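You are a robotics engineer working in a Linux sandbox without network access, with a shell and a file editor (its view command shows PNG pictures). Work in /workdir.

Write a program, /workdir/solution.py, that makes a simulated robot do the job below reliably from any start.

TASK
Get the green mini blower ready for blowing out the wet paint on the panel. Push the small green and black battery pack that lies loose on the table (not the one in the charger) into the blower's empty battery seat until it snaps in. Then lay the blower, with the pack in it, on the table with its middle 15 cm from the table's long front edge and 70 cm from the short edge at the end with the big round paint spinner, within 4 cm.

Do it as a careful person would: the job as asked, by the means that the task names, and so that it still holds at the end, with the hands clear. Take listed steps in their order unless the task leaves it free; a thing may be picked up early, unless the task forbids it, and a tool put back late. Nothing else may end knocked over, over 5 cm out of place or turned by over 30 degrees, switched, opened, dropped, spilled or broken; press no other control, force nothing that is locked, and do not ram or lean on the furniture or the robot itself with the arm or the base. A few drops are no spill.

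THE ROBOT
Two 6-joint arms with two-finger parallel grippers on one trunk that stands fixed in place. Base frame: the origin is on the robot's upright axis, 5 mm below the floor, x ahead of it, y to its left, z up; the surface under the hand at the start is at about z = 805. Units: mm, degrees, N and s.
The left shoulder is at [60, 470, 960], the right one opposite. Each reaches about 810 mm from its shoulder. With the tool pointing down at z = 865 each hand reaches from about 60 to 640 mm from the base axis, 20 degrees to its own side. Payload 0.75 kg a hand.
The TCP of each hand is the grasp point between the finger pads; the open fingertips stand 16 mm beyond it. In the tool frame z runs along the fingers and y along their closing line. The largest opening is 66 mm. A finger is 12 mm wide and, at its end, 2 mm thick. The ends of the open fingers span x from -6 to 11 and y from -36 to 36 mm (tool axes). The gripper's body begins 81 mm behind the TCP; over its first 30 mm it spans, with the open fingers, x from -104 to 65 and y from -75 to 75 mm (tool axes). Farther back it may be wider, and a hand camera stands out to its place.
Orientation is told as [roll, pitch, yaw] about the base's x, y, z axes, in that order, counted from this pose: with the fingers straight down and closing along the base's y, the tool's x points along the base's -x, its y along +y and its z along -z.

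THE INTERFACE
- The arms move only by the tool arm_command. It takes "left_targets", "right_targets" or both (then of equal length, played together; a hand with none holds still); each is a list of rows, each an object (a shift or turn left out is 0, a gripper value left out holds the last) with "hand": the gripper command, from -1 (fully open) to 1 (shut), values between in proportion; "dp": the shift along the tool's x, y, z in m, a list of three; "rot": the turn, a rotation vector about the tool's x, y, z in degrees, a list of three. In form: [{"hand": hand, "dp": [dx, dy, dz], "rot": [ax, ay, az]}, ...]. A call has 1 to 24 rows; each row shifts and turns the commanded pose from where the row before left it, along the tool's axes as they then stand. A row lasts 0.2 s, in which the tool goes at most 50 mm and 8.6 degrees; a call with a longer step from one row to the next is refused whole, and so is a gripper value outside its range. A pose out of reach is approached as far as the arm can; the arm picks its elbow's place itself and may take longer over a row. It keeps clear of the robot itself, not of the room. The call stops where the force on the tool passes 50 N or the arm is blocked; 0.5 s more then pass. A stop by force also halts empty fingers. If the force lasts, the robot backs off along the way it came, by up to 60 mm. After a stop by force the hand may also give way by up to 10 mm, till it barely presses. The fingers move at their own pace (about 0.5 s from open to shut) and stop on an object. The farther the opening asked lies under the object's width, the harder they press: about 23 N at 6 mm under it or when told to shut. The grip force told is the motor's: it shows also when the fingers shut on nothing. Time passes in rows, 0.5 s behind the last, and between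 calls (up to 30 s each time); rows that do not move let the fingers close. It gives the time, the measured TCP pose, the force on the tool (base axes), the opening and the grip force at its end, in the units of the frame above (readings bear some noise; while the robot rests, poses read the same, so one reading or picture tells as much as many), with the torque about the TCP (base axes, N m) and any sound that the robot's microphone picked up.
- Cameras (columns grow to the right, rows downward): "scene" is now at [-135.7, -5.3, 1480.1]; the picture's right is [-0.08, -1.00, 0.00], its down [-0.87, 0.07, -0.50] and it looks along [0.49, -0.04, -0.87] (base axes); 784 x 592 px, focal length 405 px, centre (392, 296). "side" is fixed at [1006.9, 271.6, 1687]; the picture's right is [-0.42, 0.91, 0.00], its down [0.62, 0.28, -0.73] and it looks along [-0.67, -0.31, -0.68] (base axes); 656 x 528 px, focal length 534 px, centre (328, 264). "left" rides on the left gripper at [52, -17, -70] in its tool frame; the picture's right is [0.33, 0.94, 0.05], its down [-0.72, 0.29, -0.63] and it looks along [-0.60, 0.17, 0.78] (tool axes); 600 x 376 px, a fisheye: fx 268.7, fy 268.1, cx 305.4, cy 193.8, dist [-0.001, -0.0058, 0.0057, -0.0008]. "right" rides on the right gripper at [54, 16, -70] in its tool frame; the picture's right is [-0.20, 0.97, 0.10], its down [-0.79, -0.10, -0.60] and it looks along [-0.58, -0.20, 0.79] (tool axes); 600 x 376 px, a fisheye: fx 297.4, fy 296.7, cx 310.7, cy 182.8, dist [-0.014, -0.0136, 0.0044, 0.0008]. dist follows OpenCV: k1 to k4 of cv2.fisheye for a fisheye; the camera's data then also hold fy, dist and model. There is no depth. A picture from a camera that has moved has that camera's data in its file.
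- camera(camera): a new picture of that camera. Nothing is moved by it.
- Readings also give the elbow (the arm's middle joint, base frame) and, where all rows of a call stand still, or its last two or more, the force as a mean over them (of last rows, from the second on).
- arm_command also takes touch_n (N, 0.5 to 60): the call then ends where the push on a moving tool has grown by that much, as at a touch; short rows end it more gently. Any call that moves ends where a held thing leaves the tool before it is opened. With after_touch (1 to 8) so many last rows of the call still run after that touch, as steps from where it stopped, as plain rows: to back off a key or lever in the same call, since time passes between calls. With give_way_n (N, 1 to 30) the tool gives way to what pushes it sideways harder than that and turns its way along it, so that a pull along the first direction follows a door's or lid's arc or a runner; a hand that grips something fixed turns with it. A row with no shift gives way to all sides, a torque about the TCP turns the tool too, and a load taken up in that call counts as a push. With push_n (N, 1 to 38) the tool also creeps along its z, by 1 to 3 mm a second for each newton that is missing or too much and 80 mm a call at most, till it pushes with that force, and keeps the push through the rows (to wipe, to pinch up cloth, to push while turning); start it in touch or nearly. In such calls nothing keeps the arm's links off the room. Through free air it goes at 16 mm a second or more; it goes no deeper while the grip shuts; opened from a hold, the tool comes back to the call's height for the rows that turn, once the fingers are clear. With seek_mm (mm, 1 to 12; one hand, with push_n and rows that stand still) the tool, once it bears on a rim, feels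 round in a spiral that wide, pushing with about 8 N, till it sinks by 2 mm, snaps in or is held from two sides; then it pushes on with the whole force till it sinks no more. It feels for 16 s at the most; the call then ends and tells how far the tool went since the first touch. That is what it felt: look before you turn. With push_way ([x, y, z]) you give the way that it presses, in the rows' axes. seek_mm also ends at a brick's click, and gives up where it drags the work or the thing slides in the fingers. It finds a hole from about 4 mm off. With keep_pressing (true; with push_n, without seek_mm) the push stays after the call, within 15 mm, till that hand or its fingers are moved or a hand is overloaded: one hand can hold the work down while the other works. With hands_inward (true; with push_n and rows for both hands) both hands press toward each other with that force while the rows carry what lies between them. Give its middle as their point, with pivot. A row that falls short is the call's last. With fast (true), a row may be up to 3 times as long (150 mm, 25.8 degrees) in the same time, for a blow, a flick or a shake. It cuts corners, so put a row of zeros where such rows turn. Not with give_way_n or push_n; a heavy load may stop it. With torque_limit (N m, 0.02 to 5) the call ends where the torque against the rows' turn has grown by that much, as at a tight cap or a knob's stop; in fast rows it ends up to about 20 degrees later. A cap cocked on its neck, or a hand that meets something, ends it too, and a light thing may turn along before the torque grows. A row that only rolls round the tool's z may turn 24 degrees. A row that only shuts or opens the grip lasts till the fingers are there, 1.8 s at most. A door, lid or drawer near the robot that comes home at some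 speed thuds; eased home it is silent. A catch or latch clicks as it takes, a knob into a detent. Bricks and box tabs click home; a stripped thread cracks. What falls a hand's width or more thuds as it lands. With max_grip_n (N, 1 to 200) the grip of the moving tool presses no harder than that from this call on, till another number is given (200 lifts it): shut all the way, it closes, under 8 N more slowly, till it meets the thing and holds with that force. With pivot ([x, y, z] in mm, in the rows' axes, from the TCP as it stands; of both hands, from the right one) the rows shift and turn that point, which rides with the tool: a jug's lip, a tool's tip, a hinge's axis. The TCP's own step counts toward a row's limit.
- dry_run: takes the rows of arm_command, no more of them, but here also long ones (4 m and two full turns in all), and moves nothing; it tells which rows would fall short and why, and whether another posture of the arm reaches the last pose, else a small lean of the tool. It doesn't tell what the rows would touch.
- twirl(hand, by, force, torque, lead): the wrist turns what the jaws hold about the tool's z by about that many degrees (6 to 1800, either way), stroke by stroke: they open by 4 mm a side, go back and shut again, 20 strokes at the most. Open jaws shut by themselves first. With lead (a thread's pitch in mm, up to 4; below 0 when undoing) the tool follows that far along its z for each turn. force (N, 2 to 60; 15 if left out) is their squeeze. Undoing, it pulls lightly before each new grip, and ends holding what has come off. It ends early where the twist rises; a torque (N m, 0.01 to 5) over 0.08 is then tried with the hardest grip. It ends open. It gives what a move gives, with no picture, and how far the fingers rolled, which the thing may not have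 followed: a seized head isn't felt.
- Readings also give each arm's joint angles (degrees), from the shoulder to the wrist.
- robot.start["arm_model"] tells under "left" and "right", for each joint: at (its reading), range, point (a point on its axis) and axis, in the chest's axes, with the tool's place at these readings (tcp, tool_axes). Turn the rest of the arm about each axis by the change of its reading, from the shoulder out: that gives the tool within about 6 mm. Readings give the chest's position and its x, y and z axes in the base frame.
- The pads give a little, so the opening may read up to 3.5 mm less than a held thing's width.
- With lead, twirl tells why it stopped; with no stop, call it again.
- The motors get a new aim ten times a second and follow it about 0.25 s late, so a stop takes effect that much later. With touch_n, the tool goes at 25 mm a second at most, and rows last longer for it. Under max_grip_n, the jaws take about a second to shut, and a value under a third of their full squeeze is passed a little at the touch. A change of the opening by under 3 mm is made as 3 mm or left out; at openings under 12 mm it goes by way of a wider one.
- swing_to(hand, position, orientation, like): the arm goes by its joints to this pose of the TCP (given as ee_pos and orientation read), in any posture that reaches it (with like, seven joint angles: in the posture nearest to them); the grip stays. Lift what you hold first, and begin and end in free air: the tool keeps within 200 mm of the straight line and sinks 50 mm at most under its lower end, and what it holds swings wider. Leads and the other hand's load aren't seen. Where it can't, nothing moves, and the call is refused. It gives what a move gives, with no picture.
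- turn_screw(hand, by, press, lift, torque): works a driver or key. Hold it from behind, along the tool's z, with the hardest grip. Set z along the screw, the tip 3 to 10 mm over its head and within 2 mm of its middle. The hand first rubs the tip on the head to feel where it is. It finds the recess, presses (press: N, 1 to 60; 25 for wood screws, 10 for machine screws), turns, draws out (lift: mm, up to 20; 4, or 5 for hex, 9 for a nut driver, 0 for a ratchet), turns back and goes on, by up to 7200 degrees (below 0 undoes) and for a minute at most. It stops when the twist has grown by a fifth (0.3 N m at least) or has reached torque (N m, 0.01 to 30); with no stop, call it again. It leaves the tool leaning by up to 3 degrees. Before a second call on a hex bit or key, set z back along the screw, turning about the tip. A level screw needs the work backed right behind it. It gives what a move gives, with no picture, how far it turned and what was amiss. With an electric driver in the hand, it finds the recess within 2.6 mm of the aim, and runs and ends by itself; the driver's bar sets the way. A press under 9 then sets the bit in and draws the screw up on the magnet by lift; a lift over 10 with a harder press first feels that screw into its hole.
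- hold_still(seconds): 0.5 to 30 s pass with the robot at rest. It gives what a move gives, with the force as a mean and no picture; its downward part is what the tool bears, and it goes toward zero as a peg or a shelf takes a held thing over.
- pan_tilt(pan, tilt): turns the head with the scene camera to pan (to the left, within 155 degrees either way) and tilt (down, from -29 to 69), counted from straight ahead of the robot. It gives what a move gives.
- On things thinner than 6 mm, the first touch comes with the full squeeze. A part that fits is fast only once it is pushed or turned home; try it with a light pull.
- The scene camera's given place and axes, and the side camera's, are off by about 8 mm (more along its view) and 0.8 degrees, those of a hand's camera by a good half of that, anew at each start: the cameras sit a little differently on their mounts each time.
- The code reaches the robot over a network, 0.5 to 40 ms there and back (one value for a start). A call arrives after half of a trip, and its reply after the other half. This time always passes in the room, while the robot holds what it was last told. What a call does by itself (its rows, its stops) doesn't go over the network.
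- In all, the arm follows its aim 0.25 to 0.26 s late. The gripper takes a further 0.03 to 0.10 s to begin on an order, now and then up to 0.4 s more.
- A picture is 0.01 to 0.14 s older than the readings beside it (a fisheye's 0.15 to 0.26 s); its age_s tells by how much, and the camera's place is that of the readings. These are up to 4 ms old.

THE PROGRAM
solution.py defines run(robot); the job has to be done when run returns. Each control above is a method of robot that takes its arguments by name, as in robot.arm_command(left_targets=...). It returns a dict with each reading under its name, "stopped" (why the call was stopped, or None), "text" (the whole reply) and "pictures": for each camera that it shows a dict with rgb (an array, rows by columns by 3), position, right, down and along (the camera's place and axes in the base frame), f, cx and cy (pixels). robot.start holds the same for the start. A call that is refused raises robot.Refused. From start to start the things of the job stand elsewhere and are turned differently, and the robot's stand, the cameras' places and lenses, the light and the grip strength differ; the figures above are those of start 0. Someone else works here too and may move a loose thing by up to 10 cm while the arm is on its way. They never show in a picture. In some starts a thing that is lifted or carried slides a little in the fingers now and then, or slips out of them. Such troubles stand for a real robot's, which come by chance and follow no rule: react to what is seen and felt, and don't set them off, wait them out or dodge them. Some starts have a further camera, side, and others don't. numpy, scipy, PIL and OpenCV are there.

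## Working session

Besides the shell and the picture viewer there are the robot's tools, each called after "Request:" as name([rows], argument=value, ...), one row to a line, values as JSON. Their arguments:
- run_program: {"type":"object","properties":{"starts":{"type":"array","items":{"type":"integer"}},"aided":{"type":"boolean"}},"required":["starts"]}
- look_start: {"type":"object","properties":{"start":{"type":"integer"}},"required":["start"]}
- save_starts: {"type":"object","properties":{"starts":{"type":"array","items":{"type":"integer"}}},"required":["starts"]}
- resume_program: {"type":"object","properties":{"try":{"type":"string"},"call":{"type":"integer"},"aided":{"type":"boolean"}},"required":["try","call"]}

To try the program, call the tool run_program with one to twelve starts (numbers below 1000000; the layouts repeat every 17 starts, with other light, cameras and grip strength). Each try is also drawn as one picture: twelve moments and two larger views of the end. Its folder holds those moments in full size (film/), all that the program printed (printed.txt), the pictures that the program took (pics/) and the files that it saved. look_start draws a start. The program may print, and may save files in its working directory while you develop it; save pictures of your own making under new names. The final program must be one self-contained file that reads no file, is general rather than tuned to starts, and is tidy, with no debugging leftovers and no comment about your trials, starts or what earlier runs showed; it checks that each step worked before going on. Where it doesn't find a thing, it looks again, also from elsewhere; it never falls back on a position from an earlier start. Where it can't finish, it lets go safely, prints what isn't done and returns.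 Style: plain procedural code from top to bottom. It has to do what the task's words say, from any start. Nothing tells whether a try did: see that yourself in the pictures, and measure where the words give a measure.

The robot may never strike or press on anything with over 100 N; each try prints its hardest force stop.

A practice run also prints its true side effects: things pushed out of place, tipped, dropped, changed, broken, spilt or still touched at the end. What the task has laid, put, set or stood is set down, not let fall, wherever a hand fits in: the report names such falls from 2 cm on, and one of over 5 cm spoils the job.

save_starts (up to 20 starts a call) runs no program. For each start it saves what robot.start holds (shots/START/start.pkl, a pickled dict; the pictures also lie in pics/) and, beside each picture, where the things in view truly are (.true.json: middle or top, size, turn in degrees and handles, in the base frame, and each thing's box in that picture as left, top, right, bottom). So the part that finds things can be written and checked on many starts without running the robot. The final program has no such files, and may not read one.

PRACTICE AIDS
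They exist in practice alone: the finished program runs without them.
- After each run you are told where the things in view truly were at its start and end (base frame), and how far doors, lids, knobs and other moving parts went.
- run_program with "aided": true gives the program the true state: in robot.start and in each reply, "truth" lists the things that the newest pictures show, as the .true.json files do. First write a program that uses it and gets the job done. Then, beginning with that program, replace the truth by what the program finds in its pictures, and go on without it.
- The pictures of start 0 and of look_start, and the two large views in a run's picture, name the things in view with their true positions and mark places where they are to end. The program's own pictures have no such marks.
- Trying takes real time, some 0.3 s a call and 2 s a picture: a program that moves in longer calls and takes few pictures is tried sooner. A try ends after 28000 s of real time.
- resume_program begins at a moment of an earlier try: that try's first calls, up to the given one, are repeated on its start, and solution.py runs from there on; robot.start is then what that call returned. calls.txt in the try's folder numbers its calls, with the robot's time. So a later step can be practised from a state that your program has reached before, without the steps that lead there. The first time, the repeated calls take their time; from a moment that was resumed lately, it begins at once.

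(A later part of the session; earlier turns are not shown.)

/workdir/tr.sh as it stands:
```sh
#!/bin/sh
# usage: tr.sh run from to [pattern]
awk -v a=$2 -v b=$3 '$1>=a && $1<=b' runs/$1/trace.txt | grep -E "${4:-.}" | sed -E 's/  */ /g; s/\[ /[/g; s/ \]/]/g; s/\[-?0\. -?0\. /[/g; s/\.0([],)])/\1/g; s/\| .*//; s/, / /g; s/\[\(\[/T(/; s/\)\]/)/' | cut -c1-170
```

```bash
cd /workdir && cat src/48_plan.py src/25_models.py
```

```text
# ---------------------------------------------------------------- planning

def grip_at(tips, angle, lean=0, roll=0):
    """The tool's pose with its fingertips there, turned about z, rolled sideways and leant about the closing line."""
    return frame(tips) @ spin(z=angle) @ spin(x=roll) @ spin(y=lean + 180) @ inv(frame(TIPS))


def grips_at(tips, angle, lean, roll, width, room, cost):
    """The two grips on a part of the blower that differ by half a turn; the lowest corner keeps its height."""
    rise = shift(z=5 * np.sin(np.radians(abs(lean))))
    return [dict(pose=rise @ grip_at(tips, angle + half, lean * sign, roll * sign), width=width, opening=width + room,
                 cost=cost + (lean / 32) ** 2 + (roll / 25) ** 2) for half, sign in [(0, 1), (180, -1)]]


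def blower_grips():
    """The blower is taken well away from its switch: by the grille's ring, the seat's end walls or the nozzle."""
    grips = []
    for lean in range(-40, 21, 10):
        grips += grips_at((0, 0, 53), 46 + lean / 4, lean, 0, 35, 9, max(lean, 0) / 25)
    for lean in range(-40, 1, 10):
        grips += grips_at((-7.8, -44, 15), 90, lean, 0, 49, 14, 0.8)
    for lean, roll in product((0, 15, 30, 42), (0, -20, 20, -38, 38)):
        grips += grips_at((54, 19.9, 41) + turn([roll, 0, 0]) @ [0, 0, -13], 0, lean, roll, 18, 16, 1.8)
    return grips


def pack_grip(angle, lean):
    """The pack is taken by its ends (at 90 degrees) or its faces, with the fingertips just past its middle."""
    width = 40 if angle % 180 else 16
    return dict(pose=grip_at(PACK_MIDDLE, angle, lean) @ shift(z=3), width=width, opening=width + 18,
                cost=0.5 * (width < 30) + 0.5 * (lean % 90 > 0))


GRIPS = {"blower": blower_grips(),
         "pack": [pack_grip(angle, lean) for angle, lean in product((0, 90, 180, 270), np.arange(0, 360, 22.5))]}
# For seating, the fingertips stay high enough on the pack's ends to clear the seat's walls.
SEATING_GRIPS = [dict(pose=grip_at((0, 0, SEAT_DEPTH + 1.5), angle), width=41, opening=58, cost=cost)
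                 for angle, cost in [(90, 0), (270, 0.4)]]
PORCH = SEAT @ shift(0, -40, -SEAT[2, 3])  # the pack on the table before the seat's open side
LIFTS = {"blower": 14, "pack": 16}
RELAY_COST = 4
NO_PLAN = dict(cost=np.inf)
PACK_POINTS = box((-21, 0, 21), (-9, 9), (0, 21, 42))
BLOWER_POINTS = np.array([(117, 20, 35), (-52, 16, 50), (-33, -53, 0), (17, -53, 0), (0, 45, 50)])
BODY_POINTS = np.vstack([box((-30, 30), (-75, 0, 75), [-81]), box((-104, -70, 65), (-30, 30), [-90]),
                         box((-40, 40), (-40, 40), [-200])])


def tool_points(gap):
    finger = np.vstack([box((-1, 9), [2], [16]), box((-6, 12), [8], [2]), box((-11, 15), [14], [-12]),
                        box((-15, 17), (15, 32), (-28, -50))]) + [0, gap / 2, 0]
    return np.vstack([finger, finger * [1, -1, 1], BODY_POINTS])


def strain(hand, tools):
    """How awkward each of the tool's poses is for the arm; infinite where the arm cannot take it."""
    _, shoulder, _, roll, bend, twist = joints_for(hand, tools).T
    span = norm(tools[:, :3, 3] - WRIST * tools[:, :3, 2] - SHOULDERS[hand], axis=1)
    able = ((tools[:, 2, 2] < -0.66) & (span < REACH) & (span > 230) & (shoulder < 77) & (bend > 15) & (bend < 118)
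            & (abs(roll) < 120) & (abs(twist) < 165))
    camera_low = np.maximum(-tools[:, 2, 0], 0)
    cost = (np.maximum(span - 530, 0) / 26) ** 2 + np.maximum(abs(twist) - 140, 0) / 20 + camera_low
    return np.where(able, cost, np.inf)


def crowding(job, poses, points):
    """A cost for each pose: how far its points leave the table's free front strip, toward paints and bottles."""
    poses = inv(job["table"]) @ poses
    depth, along, height = (poses[:, :3, :3] @ points.T + poses[:, :3, 3:]).swapaxes(0, 1)
    beyond = np.maximum(depth - 255, along - GOAL[1, 3] - 90)
    return np.minimum(beyond, 210 - height).max(1, initial=0) / 10


def efforts(job, poses, grips):
    """How awkward it is to hold a thing at these poses: a row for each hand and grip, a column for each pose."""
    tools = np.vstack([poses @ grip["pose"] for grip in grips])
    costs = crowding(job, tools, BODY_POINTS) + np.repeat([grip["cost"] for grip in grips], len(poses))
    return np.reshape([costs + np.maximum(strain(hand, tools), strain(hand, tools @ shift(z=-40))) for hand in HANDS],
                      (-1, len(poses)))


def route_to(name, first, last):
    """Poses of a thing that is lifted a little, carried straight and lowered."""
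    lift, centre = shift(z=LIFTS[name]), frame(PACK_MIDDLE)
    carried = [pose @ inv(centre) for pose in line(lift @ first @ centre, lift @ last @ centre, 25)]
    return np.array([first, lift @ first, *carried, last])


def things_stay_apart(name, route, other):
    """Whether the carried thing stays off the other thing, which is at that pose."""
    packs = inv(route) @ other if name == "blower" else inv(other) @ route
    at_first = clearance(BLOWER, apply(packs[1], PACK_POINTS))
    return clearance(BLOWER, sweep(packs[2:], PACK_POINTS)) > min(at_first, 18)


def hand_can_follow(name, route, hand, grip, other):
    """Whether the arm can go the whole route with this grip, and its gripper stays off the other thing."""
    tools = route @ grip["pose"]
    if strain(hand, tools).max() == np.inf or abs(np.diff(joints_for(hand, tools), axis=0)).max() > 90:
        return False
    ends = [pose @ shift(z=-back) for pose in tools[[0, -1]] for back in (0, 30, 60)]
    points = np.vstack([sweep(tools, tool_points(grip["width"])), sweep(ends, tool_points(grip["opening"]))])
    return other is None or clearance(PACK if name == "blower" else BLOWER, apply(inv(other), points)) > 8


def best_move(job, task, first, costs):
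    """The easiest move from a pose to one of the task's poses, each of which has its cost."""
    name, goals, other, ways = task["name"], task["poses"], task["other"], list(product(HANDS, task["grips"]))
    costs = (efforts(job, np.array([first]), task["grips"]) + task["efforts"] + costs
             + norm(goals[:, :3, :3] - first[:3, :3], axis=(1, 2)) / 3
             + norm(goals[:, :3, 3] - first[:3, 3], axis=1) / (200 if name == "blower" else 90))
    best = NO_PLAN
    for goal in np.argsort(costs.min(0))[:80]:
        if costs[:, goal].min() >= best["cost"]:
            break
        route = route_to(name, first, goals[goal])
        if other is None or things_stay_apart(name, route, other):
            for way in np.argsort(costs[:, goal])[:8]:
                hand, grip = ways[way]
                if costs[way, goal] < best["cost"] and hand_can_follow(name, route, hand, grip, other):
                    best = dict(name=name, hand=hand, grip=grip, route=route, goal=goal, cost=costs[way, goal])
    return best


def cheapest(*plans):
    return min(NO_PLAN, *plans, key=lambda plan: plan["cost"])


def best_chain(job, task, first, costs, relays=2):
    """The first move of the easiest chain of moves, with so many new grips on the way at most."""
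    best = best_move(job, task, first, costs)
    hopes = np.full(len(costs), np.inf)
    for _ in range(relays):
        onward = (task["efforts"] + np.minimum(costs, hopes)).min(1, keepdims=True)
        hopes = RELAY_COST + (task["efforts"] + onward).min(0)
    for _ in range(4 * relays):
        plan = best_move(job, task, first, hopes)
        if plan["cost"] >= best["cost"] - 0.5:
            break
        rest = RELAY_COST + best_chain(job, task, plan["route"][-1], costs, relays - 1)["cost"]
        best = cheapest(best, dict(plan, cost=plan["cost"] - hopes[plan["goal"]] + rest))
        hopes[plan["goal"]] = np.inf
    return best


def task_for(job, name, poses, grips, other):
    """The poses to which a thing may be brought, with the effort of each; the table's edge is shunned."""
    risks = np.maximum(115 - depth_of(job, poses), 0) / (40 if name == "blower" else 12)
    risks += crowding(job, poses, BLOWER_POINTS if name == "blower" else PACK_POINTS)
    return dict(name=name, poses=poses, grips=grips, other=other, efforts=efforts(job, poses, grips) + risks)


def spots(job, depths):
    """Level poses all over the free strip of the table."""
    top = shift(z=job["height"] - job["table"][2, 3]) @ job["table"]
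    return np.array([top @ shift(depth, along) @ spin(z=angle)
                     for depth, along, angle in product(depths, range(-1310, -740, 55), range(0, 360, 20))])


def depth_of(job, poses):
    return (inv(job["table"]) @ poses)[..., 0, 3]


def blower_spots(job):
    poses = spots(job, (80, 115, 150))
    return poses[norm((poses - job["blower"])[:, :2] * [60, 60, 0, 1], axis=(1, 2)) > 20]


def plan_seating(job, blower):
    """A way to bring the standing pack before the seat and on into it, with the blower at that pose."""
    if job["pack"][2, 2] < 0.9 or not 60 < depth_of(job, blower @ PORCH) < 250:
        return NO_PLAN
    task = task_for(job, "pack", np.array([blower @ PORCH]), SEATING_GRIPS, blower)
    return best_move(job, task, job["pack"], 2 * efforts(job, np.array([blower @ SEAT @ shift(z=15)]), SEATING_GRIPS))


def plan_blower_to_pack(job):
    """A move that brings the seat toward a place where the pack can be put in."""
    task = task_for(job, "blower", blower_spots(job), GRIPS["blower"], job["pack"])
    return best_chain(job, task, job["blower"], np.array([plan_seating(job, pose)["cost"] for pose in task["poses"]]))


def plan_standing_pack(job):
    """A move that brings the pack toward standing upright, within easy reach and off the blower."""
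    standing = spots(job, (110, 160))
    standing = standing[apart(standing, job["blower"] @ BLOWER_MIDDLE) > 130]
    standing = standing[apart(standing, job["pack"]) > 40 * job["pack"][2, 2]]
    rests = [*RESTS["pack"], PACK_ON_FACE @ spin(z=180), PACK_ON_END @ spin(z=180)]
    task = task_for(job, "pack", np.vstack([standing @ rest for rest in rests]), GRIPS["pack"], job["blower"])
    costs = np.full(len(task["poses"]), np.inf)
    costs[:len(standing)] = 2 * efforts(job, standing, SEATING_GRIPS).min(0)
    return best_chain(job, task, job["pack"], costs)


def plan_making_room(job):
    """A move that takes the blower away from a pack that cannot be got at."""
    task = task_for(job, "blower", blower_spots(job), GRIPS["blower"], job["pack"])
    room = apart(task["poses"] @ BLOWER_MIDDLE, job["pack"])
    return best_move(job, task, job["blower"], np.maximum(220 - room, 0) / 8)


def plan_at_seat(job, pose):
    """The handiest way to bring the fingers to a pack that has this pose in the blower's axes."""
    grips = [dict(grip, pose=pose @ grip["pose"]) for grip in SEATING_GRIPS]
    costs = efforts(job, np.array([job["blower"]]), grips).ravel()
    return cheapest(*[dict(name="blower", hand=hand, grip=grip, route=[job["blower"]], cost=cost)
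                      for (hand, grip), cost in zip(product(HANDS, grips), costs)])


def plan_seat_in_reach(job):
    task = task_for(job, "blower", blower_spots(job), GRIPS["blower"], None)
    return best_chain(job, task, job["blower"], 2 * efforts(job, task["poses"] @ job["in seat"], SEATING_GRIPS).min(0))


def plan_laying(job):
    """A move that brings the blower to its place, or to where the other hand can take it on."""
    goal = shift(z=job["height"] - job["table"][2, 3]) @ job["table"] @ GOAL
    ends = [goal @ spin(z=angle) @ inv(BLOWER_MIDDLE) for angle in range(0, 360, 10)]
    task = task_for(job, "blower", np.vstack([ends, blower_spots(job)]), GRIPS["blower"], None)
    return best_chain(job, task, job["blower"], np.where(np.arange(len(task["poses"])) < len(ends), 0, np.inf))


def first_plan(job, *planners):
    for planner in planners:
        plan = planner(job)
        if plan["cost"] < np.inf:
            return plan
    raise Setback("no safe way is found to move the blower or the pack")


# The blower as it lies: the origin is on the table under the grille, x runs along the nozzle,
# and the battery seat is a slot on the -y side that takes the pack from above.
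HANDLE = [(x, y, 53.5) for x, y in [(-22.2, -1.2), (-44.2, 10.1), (-46.6, 16.1), (-41.1, 32), (-36, 35.4),
                                    (0, 32.9), (22.6, 36.3), (27.9, 22.5), (19.4, 7.7)]]
BLOWER = solid([
    (GREEN, lathe(0, 0, [(24.9, 1), (27.9, 4), (30.3, 32)])),
    (GREEN, lathe(0, 0, [(27.3, 31.3), (30.3, 35.3), (30.3, 48.2), (29, 50.6), (26, 51.6)])),
    (GREEN, lathe(0, 0, [(17.7, 51), (17.7, 60.1)])),
    (MIXED, lathe(0, 0, [(15, 60.1), (15, 60.2)])),
    (GREEN, soft_box((-32.7, 17), (-33.6, -10.9), (1, 33.2), 2.5)),
    (GREEN, soft_box((-32.7, -30.1), (-52.4, -30.6), (1, 33.2), 0.7)),
    (GREEN, soft_box((14.4, 17), (-52.4, -30.6), (1, 33.2), 0.7)),
    (GREEN, soft_box((-32.7, 17), (-52.6, -30.6), (1, 8), 1)),
    (GREEN, pipe((0, 19.9, 41.1, 10.4), (36.9, 19.9, 41.1, 10.4))),
    (DARK, pipe((36.9, 19.9, 41.1, 9.9), (117, 19.9, 41.1, 5.4))),
    (DARK, apply(shift(4.3, 39) @ spin(z=28), box((-10.3, 10.3), (-3.4, 3.4), (47.9, 61.7)))),
    (GREEN, apply(shift(9.9, 33.9) @ spin(z=17), soft_box((-15.5, 15.5), (-5.4, 5.4), (47.3, 61), 2.5))),
    *[(GREEN, balls(5.6, a, b)) for a, b in zip(HANDLE, HANDLE[1:])],
    *[(LIGHT, box((x - 2.1, x + 2.1), (-46.2, -40), (8, 8.1))) for x in (-15.8, 0.3)],
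    *[(LIGHT, lathe(x, y, [(1.6, 52.5), (1.6, 52.6)], 10)) for x, y in [(-22.3, -8.4), (-3.3, -23.8), (18.7, -14.9)]],
])

# The pack as it stands: the origin is the middle of its bottom, x points to the end with the plus sign.
PACK = solid([(DARK, soft_box((-19.8, 19.8), (-7.7, 7.7), (0, 34), 1.5)),
              (GREEN, soft_box((-20.9, 20.9), (-8.8, 8.8), (27.7, 41.8), 3))])

SHAPES = {"blower": BLOWER, "pack": PACK}
SEAT = shift(-7.8, -43, 8)  # the seated pack, in the blower's axes
SEAT_DEPTH = 25.2
BLOWER_MIDDLE = shift(30.5, -4)
PACK_MIDDLE = (0, 0, 21)
PACK_HEIGHT = 41.8
TIPS = (3.9, 0, 16.15)  # the point between the fingertips, in the tool's axes
GOAL = shift(150, -700)  # from the table's corner
PACK_ON_FACE, PACK_ON_END = shift(0, 21, 8.8) @ spin(x=90), shift(-21, 0, 20.9) @ spin(y=90)
RESTS = {"blower": [np.eye(4)], "pack": [np.eye(4), PACK_ON_FACE, PACK_ON_END, shift(z=PACK_HEIGHT) @ spin(x=180)]}


def fingers(gap):
    """Both fingers in the tool's axes."""
    wedge = np.vstack([box((-1.1, 8.9), (0, 1.6), [16.15]), box((-14.8, 17.2), (3.6, 18.4), [-24])])
    knuckle = np.vstack([box((-14, 17), (2, 16), [-16]), box((-17, 18), (3, 34), (-26, -45)),
                         box((-22, 23), (0, 40), [-66])])
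    return solid([(shade, (points + [0, gap / 2, 0]) * [1, side, 1])
                  for shade, points in [(DARK, wedge), (MIXED, knuckle)] for side in (1, -1)])
```

Request:
run_program(starts=[14,25,17,18,19,21,22,23,24,26,28,30], aided=true)

```text
start 14: the program ran to its end; ended at 387 s after 263 calls; force stops 0; side effects: none; picture: runs/016_start14/film.png
truly, at the start (base frame, mm): mini blower middle [438.0, 14.0, 822.0], turned -70.0 degrees; pouring table front top [391.0, -92.0, 791.0], turned -86.0 degrees; blower impeller middle [432.0, 44.0, 846.0], turned to 0.0 degrees (shut 0.0, open 360.0); blower switch middle [470.0, 54.0, 845.0], turned to 8.0 degrees (shut 8.0, open -8.0); battery pack middle [426.0, -283.0, 812.0], turned -57.0 degrees; bottle cap middle [640.0, -210.0, 976.0], turned 162.0 degrees; washing-up liquid bottle middle [640.0, -210.0, 888.0], turned 162.0 degrees
truly, at the end (base frame, mm): mini blower middle [398.0, 126.0, 822.0], turned -10.0 degrees; pouring table front top [391.0, -92.0, 791.0], turned -86.0 degrees
truly, parts that move: blower impeller turns from 0 (shut) to 360 (open) degrees: 0 at the start, 0 to 0 on the way, -0 at the end; blower switch turns from 8 (shut) to -8 (open) degrees: 8 at the start, 8 to 8 on the way, 8 at the end
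Setback: the blower is no longer where it was
Setback: the blower is no longer where it was
The pack is snapped in and the blower lies on its place.

start 25: the program ran to its end; ended at 650 s after 427 calls; force stops 0; side effects: none; picture: runs/016_start25/film.png
truly, at the start (base frame, mm): mini blower middle [438.0, 31.0, 825.0], turned 22.0 degrees; pouring table front top [372.0, -68.0, 794.0], turned -92.0 degrees; blower switch middle [397.0, 62.0, 848.0], turned to 8.0 degrees (shut 8.0, open -8.0); blower impeller middle [408.0, 23.0, 849.0], turned to -0.0 degrees (shut 0.0, open 360.0); battery pack middle [369.0, -253.0, 815.0], turned -99.0 degrees
truly, at the end (base frame, mm): mini blower middle [413.0, 162.0, 825.0], turned -2.0 degrees; pouring table front top [372.0, -68.0, 794.0], turned -92.0 degrees
truly, parts that move: blower switch turns from 8 (shut) to -8 (open) degrees: 8 at the start, 8 to 8 on the way, 8 at the end; blower impeller turns from 0 (shut) to 360 (open) degrees: -0 at the start, -0 to -0 on the way, 0 at the end
Setback: the blower is no longer where it was
Setback: stopped in row 8 (right hand): the held thing left the tool; the commanded pose is now the measured one
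Setback: the right hand does not come to rest at the pack
Setback: stopped in row 7 (right hand): the held thing left the tool; the commanded pose is now the measured one
Setback: stopped in row 5 (right hand): the held thing left the tool; the commanded pose is now the measured one
Setback: the pack has slid too far down to be pushed in
The pack is snapped in and the blower lies on its place.

start 17: the program ran to its end; ended at 626 s after 469 calls; force stops 0; side effects: none; picture: runs/016_start17/film.png
truly, at the start (base frame, mm): mini blower middle [357.0, -77.0, 835.0], turned 133.0 degrees; pouring table front top [369.0, -52.0, 805.0], turned -86.0 degrees; blower switch middle [344.0, -126.0, 859.0], turned to 8.0 degrees (shut 8.0, open -8.0); blower impeller middle [375.0, -102.0, 860.0], turned to -0.0 degrees (shut 0.0, open 360.0); battery pack middle [403.0, -230.0, 826.0], turned -60.0 degrees; bottle cap middle [569.0, 365.0, 982.0], turned -114.0 degrees; pouring medium bottle middle [569.0, 365.0, 896.0], turned -114.0 degrees
truly, at the end (base frame, mm): mini blower middle [373.0, 180.0, 835.0], turned -5.0 degrees; pouring table front top [369.0, -52.0, 805.0], turned -86.0 degrees; blower switch middle [350.0, 226.0, 859.0], turned to 8.0 degrees (shut 8.0, open -8.0); bottle cap middle [569.0, 365.0, 982.0], turned -114.0 degrees; blower impeller middle [342.0, 187.0, 860.0], turned to -0.0 degrees (shut 0.0, open 360.0)
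truly, parts that move: blower switch turns from 8 (shut) to -8 (open) degrees: 8 at the start, 8 to 8 on the way, 8 at the end; blower impeller turns from 0 (shut) to 360 (open) degrees: -0 at the start, -0 to -0 on the way, -0 at the end
Setback: the fingers missed the blower
The pack is snapped in and the blower lies on its place.

start 18: the program ran to its end; ended at 637 s after 430 calls; force stops 0; side effects: none; picture: runs/016_start18/film.png
truly, at the start (base frame, mm): mini blower middle [534.0, 27.0, 837.0], turned -43.0 degrees; pouring table front top [497.0, -52.0, 806.0], turned -95.0 degrees; blower impeller middle [514.0, 51.0, 862.0], turned to -0.0 degrees (shut 0.0, open 360.0); blower switch middle [544.0, 77.0, 861.0], turned to 8.0 degrees (shut 8.0, open -8.0); battery pack middle [506.0, -223.0, 827.0], turned -82.0 degrees; bottle cap middle [633.0, 294.0, 989.0], turned 59.0 degrees; washing-up liquid bottle middle [633.0, 294.0, 900.0], turned 59.0 degrees
truly, at the end (base frame, mm): mini blower middle [540.0, 168.0, 837.0], turned -32.0 degrees; pouring table front top [497.0, -52.0, 806.0], turned -95.0 degrees
truly, parts that move: blower impeller turns from 0 (shut) to 360 (open) degrees: -0 at the start, -0 to -0 on the way, -0 at the end; blower switch turns from 8 (shut) to -8 (open) degrees: 8 at the start, 8 to 8 on the way, 8 at the end; spinner speed dial turns from 0 (shut) to 180 (open) degrees: 0 at the start, 0 to 0 on the way, 0 at the end
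Setback: the fingers missed the blower
Setback: the right hand does not come to rest at the pack
The pack is snapped in and the blower lies on its place.

start 19: the program ran to its end; ended at 1400 s after 950 calls; force stops 0; side effects: none; picture: runs/016_start19/film.png
truly, at the start (base frame, mm): mini blower middle [282.0, 44.0, 837.0], turned -134.0 degrees; pouring table front top [325.0, -62.0, 807.0], turned -89.0 degrees; blower impeller middle [306.0, 63.0, 862.0], turned to -0.0 degrees (shut 0.0, open 360.0); blower switch middle [332.0, 32.0, 861.0], turned to 8.0 degrees (shut 8.0, open -8.0); battery pack middle [338.0, -256.0, 828.0], turned -107.0 degrees; crimson paint pot middle [563.0, -389.0, 831.0], turned -29.0 degrees; crimson paint lid middle [563.0, -389.0, 812.0], turned -29.0 degrees
truly, at the end (base frame, mm): mini blower middle [376.0, 48.0, 837.0], turned 41.0 degrees; pouring table front top [325.0, -62.0, 807.0], turned -89.0 degrees
truly, parts that move: blower impeller turns from 0 (shut) to 360 (open) degrees: -0 at the start, -0 to -0 on the way, -0 at the end; blower switch turns from 8 (shut) to -8 (open) degrees: 8 at the start, 8 to 8 on the way, 8 at the end
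Setback: the fingers missed the blower
Setback: the fingers missed the blower
Setback: the fingers missed the blower
Setback: the fingers missed the blower
Setback: the fingers missed the blower
Setback: the fingers missed the blower
Setback: the fingers missed the blower
Setback: the fingers missed the blower
Setback: the fingers missed the blower
Setback: the right hand does not come to rest at the pack
Setback: a thing does not rest level
Setback: the pack has shifted in the fingers
Setback: a thing does not rest level
Not done: the pack is not snapped in, and the blower has not been laid on its place.

start 21: the program ran to its end; ended at 357 s after 320 calls; force stops 0; side effects: blower is still touched; picture: runs/016_start21/film.png
truly, at the start (base frame, mm): mini blower middle [347.0, -42.0, 837.0], turned 99.0 degrees; pouring table front top [346.0, -101.0, 807.0], turned -90.0 degrees; blower impeller middle [348.0, -73.0, 862.0], turned to -0.0 degrees (shut 0.0, open 360.0); blower switch middle [308.0, -75.0, 861.0], turned to 8.0 degrees (shut 8.0, open -8.0); battery pack middle [364.0, -296.0, 828.0], turned -128.0 degrees; wet painted panel middle [676.0, -45.0, 824.0], turned -116.0 degrees
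truly, at the end (base frame, mm): mini blower middle [241.0, -490.0, 1204.0], turned -100.0 degrees; pouring table front top [346.0, -101.0, 807.0], turned -90.0 degrees; blower impeller middle [251.0, -461.0, 1230.0], turned to -0.0 degrees (shut 0.0, open 360.0); blower switch middle [289.0, -472.0, 1228.0], turned to 8.0 degrees (shut 8.0, open -8.0); battery pack middle [364.0, -296.0, 828.0], turned -128.0 degrees
truly, parts that move: blower impeller turns from 0 (shut) to 360 (open) degrees: -0 at the start, -0 to -0 on the way, -0 at the end; blower switch turns from 8 (shut) to -8 (open) degrees: 8 at the start, 8 to 8 on the way, 8 at the end
Setback: the blower is not to be seen
Setback: the blower is not to be seen
Setback: the blower is not to be seen
Setback: the blower is not to be seen
Setback: the blower is not to be seen
Setback: the blower is not to be seen
Setback: the blower is not to be seen
Setback: the blower is not to be seen
Setback: the blower is not to be seen
Setback: the blower is not to be seen
Setback: the blower is not to be seen
Setback: the blower is not to be seen
Setback: the blower is not to be seen
Setback: the blower is not to be seen
Setback: the blower is not to be seen
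Setback: the blower is not to be seen
Setback: the blower is not to be seen
Setback: the blower is not to be seen
Setback: the blower is not to be seen
Setback: the blower is not to be seen
Setback: the blower is not to be seen
Setback: the blower is not to be seen
Not done: the pack is not snapped in, and the blower has not been laid on its place.

start 22: the program ran to its end; ended at 271 s after 187 calls; force stops 0; side effects: none; picture: runs/016_start22/film.png
truly, at the start (base frame, mm): mini blower middle [357.0, -25.0, 834.0], turned -134.0 degrees; pouring table front top [360.0, -6.0, 803.0], turned -86.0 degrees; blower switch middle [406.0, -36.0, 858.0], turned to 8.0 degrees (shut 8.0, open -8.0); blower impeller middle [381.0, -6.0, 859.0], turned to -0.0 degrees (shut 0.0, open 360.0); battery pack middle [400.0, -180.0, 824.0], turned -58.0 degrees; bottle cap middle [530.0, 416.0, 986.0], turned 140.0 degrees; crimson paint pot middle [615.0, -319.0, 827.0], turned -26.0 degrees; crimson paint lid middle [615.0, -319.0, 809.0], turned -26.0 degrees; washing-up liquid bottle middle [530.0, 416.0, 897.0], turned 140.0 degrees
truly, at the end (base frame, mm): mini blower middle [368.0, 215.0, 834.0], turned 64.0 degrees; pouring table front top [360.0, -6.0, 803.0], turned -86.0 degrees; bottle cap middle [530.0, 416.0, 986.0], turned 140.0 degrees; blower switch middle [317.0, 211.0, 858.0], turned to 8.0 degrees (shut 8.0, open -8.0); blower impeller middle [351.0, 190.0, 859.0], turned to -0.0 degrees (shut 0.0, open 360.0)
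truly, parts that move: blower switch turns from 8 (shut) to -8 (open) degrees: 8 at the start, 8 to 8 on the way, 8 at the end; blower impeller turns from 0 (shut) to 360 (open) degrees: -0 at the start, -0 to -0 on the way, -0 at the end
The pack is snapped in and the blower lies on its place.

start 23: the program ran to its end; ended at 367 s after 330 calls; force stops 0; side effects: blower is still touched; picture: runs/016_start23/film.png
truly, at the start (base frame, mm): mini blower middle [401.0, -40.0, 831.0], turned 132.0 degrees; pouring table front top [378.0, -80.0, 800.0], turned -86.0 degrees; blower switch middle [386.0, -89.0, 855.0], turned to 8.0 degrees (shut 8.0, open -8.0); blower impeller middle [418.0, -66.0, 856.0], turned to -0.0 degrees (shut 0.0, open 360.0); battery pack middle [419.0, -263.0, 821.0], turned -64.0 degrees; bottle cap middle [616.0, 265.0, 978.0], turned 92.0 degrees; pouring medium bottle middle [616.0, 265.0, 892.0], turned 92.0 degrees
truly, at the end (base frame, mm): mini blower middle [244.0, -485.0, 1201.0], turned -96.0 degrees; pouring table front top [378.0, -80.0, 800.0], turned -86.0 degrees; blower impeller middle [251.0, -456.0, 1227.0], turned to -0.0 degrees (shut 0.0, open 360.0); blower switch middle [289.0, -464.0, 1226.0], turned to 8.0 degrees (shut 8.0, open -8.0)
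truly, parts that move: blower switch turns from 8 (shut) to -8 (open) degrees: 8 at the start, 8 to 8 on the way, 8 at the end; blower impeller turns from 0 (shut) to 360 (open) degrees: -0 at the start, -0 to -0 on the way, -0 at the end
Setback: the blower is not to be seen
Setback: the blower is not to be seen
Setback: the blower is not to be seen
Setback: the blower is not to be seen
Setback: the blower is not to be seen
Setback: the blower is not to be seen
Setback: the blower is not to be seen
Setback: the blower is not to be seen
Setback: the blower is not to be seen
Setback: the blower is not to be seen
Setback: the blower is not to be seen
Setback: the blower is not to be seen
Setback: the blower is not to be seen
Setback: the blower is not to be seen
Setback: the blower is not to be seen
Setback: the blower is not to be seen
Setback: the blower is not to be seen
Setback: the blower is not to be seen
Setback: the blower is not to be seen
Setback: the blower is not to be seen
Setback: the blower is not to be seen
Setback: the blower is not to be seen
Not done: the pack is not snapped in, and the blower has not been laid on its place.

start 24: the program ran to its end; ended at 1177 s after 900 calls; force stops 0; side effects: none; picture: runs/016_start24/film.png
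truly, at the start (base frame, mm): mini blower middle [382.0, -12.0, 836.0], turned 83.0 degrees; pouring table front top [378.0, -91.0, 806.0], turned -93.0 degrees; blower switch middle [335.0, -33.0, 860.0], turned to 8.0 degrees (shut 8.0, open -8.0); blower impeller middle [374.0, -42.0, 861.0], turned to -0.0 degrees (shut 0.0, open 360.0); battery pack middle [391.0, -282.0, 827.0], turned -140.0 degrees; bottle cap middle [630.0, 234.0, 988.0], turned -1.0 degrees; washing-up liquid bottle middle [630.0, 234.0, 900.0], turned -1.0 degrees; crimson paint pot middle [591.0, -435.0, 830.0], turned -33.0 degrees; crimson paint lid middle [591.0, -435.0, 811.0], turned -33.0 degrees; wet painted panel middle [727.0, -10.0, 823.0], turned -53.0 degrees; thin white paint pot middle [688.0, -439.0, 832.0], turned 37.0 degrees; thin white paint lid middle [688.0, -439.0, 811.0], turned 37.0 degrees
truly, at the end (base frame, mm): mini blower middle [403.0, -124.0, 836.0], turned 38.0 degrees; pouring table front top [378.0, -91.0, 806.0], turned -93.0 degrees
truly, parts that move: blower switch turns from 8 (shut) to -8 (open) degrees: 8 at the start, 8 to 8 on the way, 8 at the end; blower impeller turns from 0 (shut) to 360 (open) degrees: -0 at the start, -0 to -0 on the way, -0 at the end
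Not done: the pack has snapped in, but the blower is not known to lie on its place.

start 26: the program ran to its end; ended at 414 s after 347 calls; force stops 0; side effects: blower is still touched; picture: runs/016_start26/film.png
truly, at the start (base frame, mm): mini blower middle [418.0, -25.0, 835.0], turned 96.0 degrees; pouring table front top [383.0, -53.0, 804.0], turned -89.0 degrees; battery pack middle [411.0, -224.0, 825.0], turned -113.0 degrees; blower switch middle [377.0, -55.0, 858.0], turned to 8.0 degrees (shut 8.0, open -8.0); blower impeller middle [416.0, -56.0, 860.0], turned to -0.0 degrees (shut 0.0, open 360.0); bottle cap middle [594.0, 303.0, 987.0], turned -50.0 degrees; washing-up liquid bottle middle [594.0, 303.0, 898.0], turned -50.0 degrees; crimson paint pot middle [621.0, -379.0, 828.0], turned -29.0 degrees; crimson paint lid middle [621.0, -379.0, 810.0], turned -29.0 degrees; white paint cup middle [605.0, -534.0, 854.0], turned -89.0 degrees; thin white paint pot middle [718.0, -376.0, 830.0], turned 41.0 degrees; wet painted panel middle [712.0, 16.0, 821.0], turned -63.0 degrees; thin white paint lid middle [718.0, -376.0, 810.0], turned 41.0 degrees
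truly, at the end (base frame, mm): mini blower middle [244.0, -476.0, 1207.0], turned -88.0 degrees; pouring table front top [383.0, -53.0, 804.0], turned -89.0 degrees; blower impeller middle [245.0, -446.0, 1234.0], turned to 0.0 degrees (shut 0.0, open 360.0); blower switch middle [285.0, -449.0, 1235.0], turned to 8.0 degrees (shut 8.0, open -8.0)
truly, parts that move: blower switch turns from 8 (shut) to -8 (open) degrees: 8 at the start, 8 to 8 on the way, 8 at the end; blower impeller turns from 0 (shut) to 360 (open) degrees: -0 at the start, -0 to -0 on the way, 0 at the end
Setback: the blower is not to be seen
Setback: the blower is not to be seen
Setback: the blower is not to be seen
Setback: the blower is not to be seen
Setback: the blower is not to be seen
Setback: the blower is not to be seen
Setback: the blower is not to be seen
Setback: the blower is not to be seen
Setback: the blower is not to be seen
Setback: the blower is not to be seen
Setback: the blower is not to be seen
Setback: the blower is not to be seen
Setback: the blower is not to be seen
Setback: the blower is not to be seen
Setback: the blower is not to be seen
Setback: the blower is not to be seen
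Setback: the blower is not to be seen
Setback: the blower is not to be seen
Setback: the blower is not to be seen
Setback: the blower is not to be seen
Setback: the blower is not to be seen
Not done: the pack is not snapped in, and the blower has not been laid on its place.

start 28: the program ran to its end; ended at 354 s after 249 calls; force stops 0; side effects: none; picture: runs/016_start28/film.png
truly, at the start (base frame, mm): mini blower middle [447.0, 43.0, 834.0], turned 96.0 degrees; pouring table front top [400.0, 44.0, 804.0], turned -96.0 degrees; blower switch middle [406.0, 13.0, 858.0], turned to 8.0 degrees (shut 8.0, open -8.0); battery pack middle [397.0, -125.0, 825.0], turned -84.0 degrees; blower impeller middle [446.0, 12.0, 859.0], turned to -0.0 degrees (shut 0.0, open 360.0); crimson paint pot middle [596.0, -310.0, 828.0], turned -36.0 degrees; crimson paint lid middle [596.0, -310.0, 809.0], turned -36.0 degrees; bottle cap middle [497.0, 477.0, 986.0], turned -44.0 degrees
truly, at the end (base frame, mm): mini blower middle [446.0, 246.0, 834.0], turned 29.0 degrees; pouring table front top [400.0, 44.0, 804.0], turned -96.0 degrees; bottle cap middle [497.0, 477.0, 986.0], turned -44.0 degrees; blower switch middle [402.0, 271.0, 858.0], turned to 8.0 degrees (shut 8.0, open -8.0); washing-up liquid bottle middle [497.0, 477.0, 898.0], turned -44.0 degrees
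truly, parts that move: blower switch turns from 8 (shut) to -8 (open) degrees: 8 at the start, 8 to 8 on the way, 8 at the end; blower impeller turns from 0 (shut) to 360 (open) degrees: -0 at the start, -0 to -0 on the way, 0 at the end
The pack is snapped in and the blower lies on its place.

start 30: the program ran to its end; ended at 513 s after 350 calls; force stops 0; side effects: none; picture: runs/016_start30/film.png
truly, at the start (base frame, mm): mini blower middle [371.0, -60.0, 840.0], turned 108.0 degrees; pouring table front top [362.0, -37.0, 809.0], turned -91.0 degrees; battery pack middle [370.0, -213.0, 830.0], turned -42.0 degrees; blower impeller middle [377.0, -90.0, 865.0], turned to -0.0 degrees (shut 0.0, open 360.0); blower switch middle [338.0, -98.0, 863.0], turned to 8.0 degrees (shut 8.0, open -8.0); crimson paint pot middle [590.0, -371.0, 833.0], turned -31.0 degrees; crimson paint lid middle [590.0, -371.0, 815.0], turned -31.0 degrees; thin white paint pot middle [686.0, -372.0, 835.0], turned 39.0 degrees; white paint cup middle [568.0, -526.0, 859.0], turned -91.0 degrees; thin white paint lid middle [686.0, -372.0, 815.0], turned 39.0 degrees; bottle cap middle [406.0, 553.0, 987.0], turned 60.0 degrees; magenta paint pot middle [751.0, -358.0, 835.0], turned -157.0 degrees; mixing cup middle [714.0, -469.0, 852.0], turned -44.0 degrees
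truly, at the end (base frame, mm): mini blower middle [390.0, 183.0, 840.0], turned 34.0 degrees; pouring table front top [362.0, -37.0, 809.0], turned -91.0 degrees; bottle cap middle [406.0, 553.0, 987.0], turned 60.0 degrees; pouring medium bottle middle [406.0, 553.0, 901.0], turned 60.0 degrees; blower switch middle [344.0, 204.0, 863.0], turned to 8.0 degrees (shut 8.0, open -8.0)
truly, parts that move: blower impeller turns from 0 (shut) to 360 (open) degrees: -0 at the start, -0 to -0 on the way, -0 at the end; blower switch turns from 8 (shut) to -8 (open) degrees: 8 at the start, 8 to 8 on the way, 8 at the end
Setback: the pack has slid too far down to be pushed in
Setback: the pack has shifted in the fingers
Setback: stopped in row 6 (right hand): the held thing left the tool; the commanded pose is now the measured one
Setback: the left hand does not come to rest at the blower
The pack is snapped in and the blower lies on its place.
```

```bash
cd /workdir && cat dev/dbg.py | head -120; ./tr.sh 016_start21 0 90 'TAKE|SETB|HEARD| seat|hold|sink|bear|search|fingers' | head -50
```

```text
# ---- debugging wrappers
import sys,functools,time
LOG=open('trace.txt','w');J={}
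def say(*a): print(len(J['robot'].log)-1,*a,file=LOG,flush=True)
def tr(n):
    for l in J['robot'].log[::-1]:
        if l[0]=='camera': return [(t['centre'],t['yaw'],t['tilt']) for t in l[2].get('truth',[]) if t['name']=={'blower':'mini blower','pack':'battery pack'}[n]] or ''
def rel():
    b,p=tr('blower'),tr('pack')
    if not(b and p): return ''
    B=frame(b[0][0])@spin(z=b[0][1])@shift(-30.5,4,-30.5)
    return 'TRUE mid %s tilt %s'%((apply(inv(B@SEAT),p[0][0])-[0,0,21]).round(),p[0][2])
def hook(name,before=None,after=None):
    f=globals()[name]
    def g(*a,**k):
        if before: before(*a,**k)
        try: r=f(*a,**k)
        except Setback as e:
            if not getattr(e,'seen',0):
                e.seen=1;say('!! SETBACK',name,e)
                if name in('track','check_hold'): show(J['view'],[(J['fit'][0],J['fit'][1])],'FAIL %s %.2f'%(name,J['fit'][2]))
            raise
        if after: after(r,*a,**k)
        return r
    globals()[name]=g
def _fit(r,view,shape,*a,**k): J['view']=view;J['fit']=(shape,*r);J.setdefault('shares',[]).append(round(r[1],2))
def sh(): return ' '.join('%.2f'%s for s in J.pop('shares',[]))
hook('fit',after=_fit)
hook('next_step',lambda job:(J.update(job=job),say('== step; snapped',job['snapped'])))
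hook('find_camera',after=lambda r,job,h:say('camera',h,max(J.pop('shares'))))
hook('table_corner',after=lambda r,*a:say('table',fmt(r),'goal',(r@GOAL)[:3,3]))
def _search(r,job,view,name,doubt):
    say('search',name,'hand' if 'dist' in view else 'head','%.2f'%r[1],fmt(r[0]) if r[0] is not None else None,tr(name),'|',sh())
    if 'dist' in view or r[1]<.5: show(view,[(SHAPES[name],r[0])] if r[0] is not None else [],'search %s %.2f'%(name,r[1]))
hook('search',after=_search)
def _track(r,job,h,view,name):
    s=sh();say(' track',h,name,s,fmt(job[name]),'skew',turn_of(job[h]['skew'])[:2],tr(name))
    if max(map(float,s.split()))<.75 or job['held']: show(view,[(SHAPES[name],job[name])]+([(PACK,tool_pose(job,h)@job['held']['pose'])] if job['held'] else []),'track '+s)
    if job['held']: say('   pack-seat',fmt(inv(job['blower']@SEAT)@tool_pose(job,h)@job['held']['pose']))
hook('track',after=_track)
hook('home_in',after=lambda r,job,h,name,pose,tol,**k:say('  homed',fmt(inv(job[name]@pose)@tool_pose(job,h))))
def _take(job,p):
    T=p['route'][0]@p['grip']['pose'];J['grip']=p['grip']['pose']
    say('TAKE',p['name'],p['hand'],'width',p['grip']['width'],'lean %.0f roll %.0f'%tuple(np.degrees(np.arcsin(T[2,:2]))),'cost %.1f'%p['cost'],fmt(p['route'][0]),'->',fmt(p['route'][-1]))
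hook('take',_take,lambda r,job,p:(say('  gap',finger_gap(job,p['hand']),job['reply'][p['hand']+'_grip_force']),show(J['view'],[(SHAPES[p['name']],job[p['name']])],'take')))
def _hold(r,job):
    H=job['held'];s=sh();D=inv(H['pose']);tips=(3.9,0,16.15)
    say(' hold',s,'slid',apply(D,tips)-apply(J['grip'],tips),turn_of(D@inv(J['grip'])),tr(H['name']))
    if max(map(float,s.split()))<.75: show(r,[(SHAPES[H['name']],tool_pose(job,H['hand'])@H['pose'])],'hold '+s)
hook('check_hold',after=_hold)
def _seat(r,job,view):
    s='%.2f score %.3f'%(max(J.pop('shares')),J['best']);say('seat',s,(fmt(inv(SEAT)@job['in seat'])+' top '+str(top_offset(job))) if job['in seat'] is not None else None,rel())
    if job['in seat'] is not None or job['snapped']: show(view,[(BLOWER,job['blower']),(PACK,job['blower']@(SEAT if job['in seat'] is None else job['in seat']))],'seat '+s)
hook('check_seat',after=_seat)
hook('best_of',after=lambda r,f:J.update(best=r[1]))
hook('find_plus_sign',after=lambda r,job,view:say('plus',r,fmt(job['pack'])))
def _st(job,h):
    r=job['reply'];T=tool_pose(job,h)
    return f"tips-seat {apply(inv(job['blower']@SEAT)@T,(3.9,0,16.15))} z {T[2,3]:.1f} F {r[h+'_ft_force']}"
hook('sink',after=lambda r,job,h,pose,f:say(' sink',r,_st(job,h),'short %.1f'%(tool_pose(job,h)-pose)[2,3]))
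hook('bear_down',after=lambda r,job,h,p,f:say(' bear',f,_st(job,h)))
hook('call',after=lambda r,*a,**k:r.get('heard') and say('   HEARD',r['heard']))
for n in('put_pack_in','press_on_top','straighten','let_go'): hook(n,lambda *a,n=n,**k:say(n))
hook('miss_at_goal',after=lambda r,job:say('miss',r))
_run=run
def run(robot):
    robot=J['robot']=Spy(robot)
    try: _run(robot)
    finally:
        try:
            robot.pan_tilt(pan=5,tilt=50);r=robot.camera(camera='scene');say('END',tr('blower'),tr('pack'),'cpu %.0f'%time.process_time())
        finally: dump(robot)
19 search blower head 0.84 [348.7 -71.4 805.] [99.1] T(347 -42 837] 99 0) 
21 search blower hand 0.91 [350.4 -71. 805.4] [-1.3 -2.2 102.2] T(347 -42 837] 99 0) 
21 seat 0.54 score -0.000 None TRUE mid [-215. 62. -8.] tilt 0
25 search pack head 0.89 [364.4 -294.5 806.6] [-128.] T(364 -296 828] -128 0) 
27 search blower hand 0.91 [333.9 -74.3 802.] [-0.9 0.8 102.2] T(347 -42 837] 99 0) 
27 search pack hand 0.97 [363. -298. 807.2] [-0.4 0.3 54.9] T(364 -296 828] -128 0) 
27 TAKE blower right width 35 lean 0 roll -0 cost 2.6 [345.5 -72.7 806.6] [102.2] -> [334.9 -157.5 806.6] [19.4]
39 hold 0.89 slid [0.1 0.2 0.5] [-0.2 -0.2 0.2] T(347 -42 847] 99 1)
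41 hold 0.89 slid [0.1 0.2 0.6] [-0.3 -0.1 0.3] T(365 -100 851] 51 0)
43 hold 0.87 slid [0.1 0.1 0.6] [-0.2 -0.1 0.3] T(368 -152 852] 16 0)
51 sink True tips-seat [9.4 43.9 31.3] z 876.4 F [4.6 5.9 15.1] short 25.0
62 search blower head 0.87 [336.6 -153.6 806.6] [13.7] T(367 -152 837] 13 0) 
64 search blower hand 0.90 [336.1 -154.3 805.7] [-0.2 -1. 16.8] T(367 -152 837] 13 0) 
64 seat 1.00 score 0.018 [-0. 0.6 14.6] [23.2 -0.1 -0.1] top [-0.1 -15.9 11.2] TRUE mid [3. -101. -8.] tilt 0
83 sink False tips-seat [-0.1 -15.3 41.2] z 871.6 F [2.8 2.2 6.2] short 0.2
84 bear 10 tips-seat [-2.8 -17.7 35.2] z 865.6 F [0.9 1.1 5.1]
85 bear 14 tips-seat [-4.9 -18.1 27.] z 857.4 F [2.2 2.4 5.8]
86 bear 18 tips-seat [-7.1 -19.3 17.4] z 847.7 F [2.5 3.3 5.8]
87 bear 22 tips-seat [-8.3 -19.8 5.6] z 835.9 F [2.9 2.8 7]
88 bear 26 tips-seat [-9.5 -20.2 -6.7] z 823.6 F [-1.2 0.7 10.7]
89 bear 30 tips-seat [-8. -19.4 -7.6] z 822.7 F [-2.2 -3 40.5]
90 bear 34 tips-seat [-8. -19.4 -7.7] z 822.7 F [-5.1 -3.8 43.5]
```

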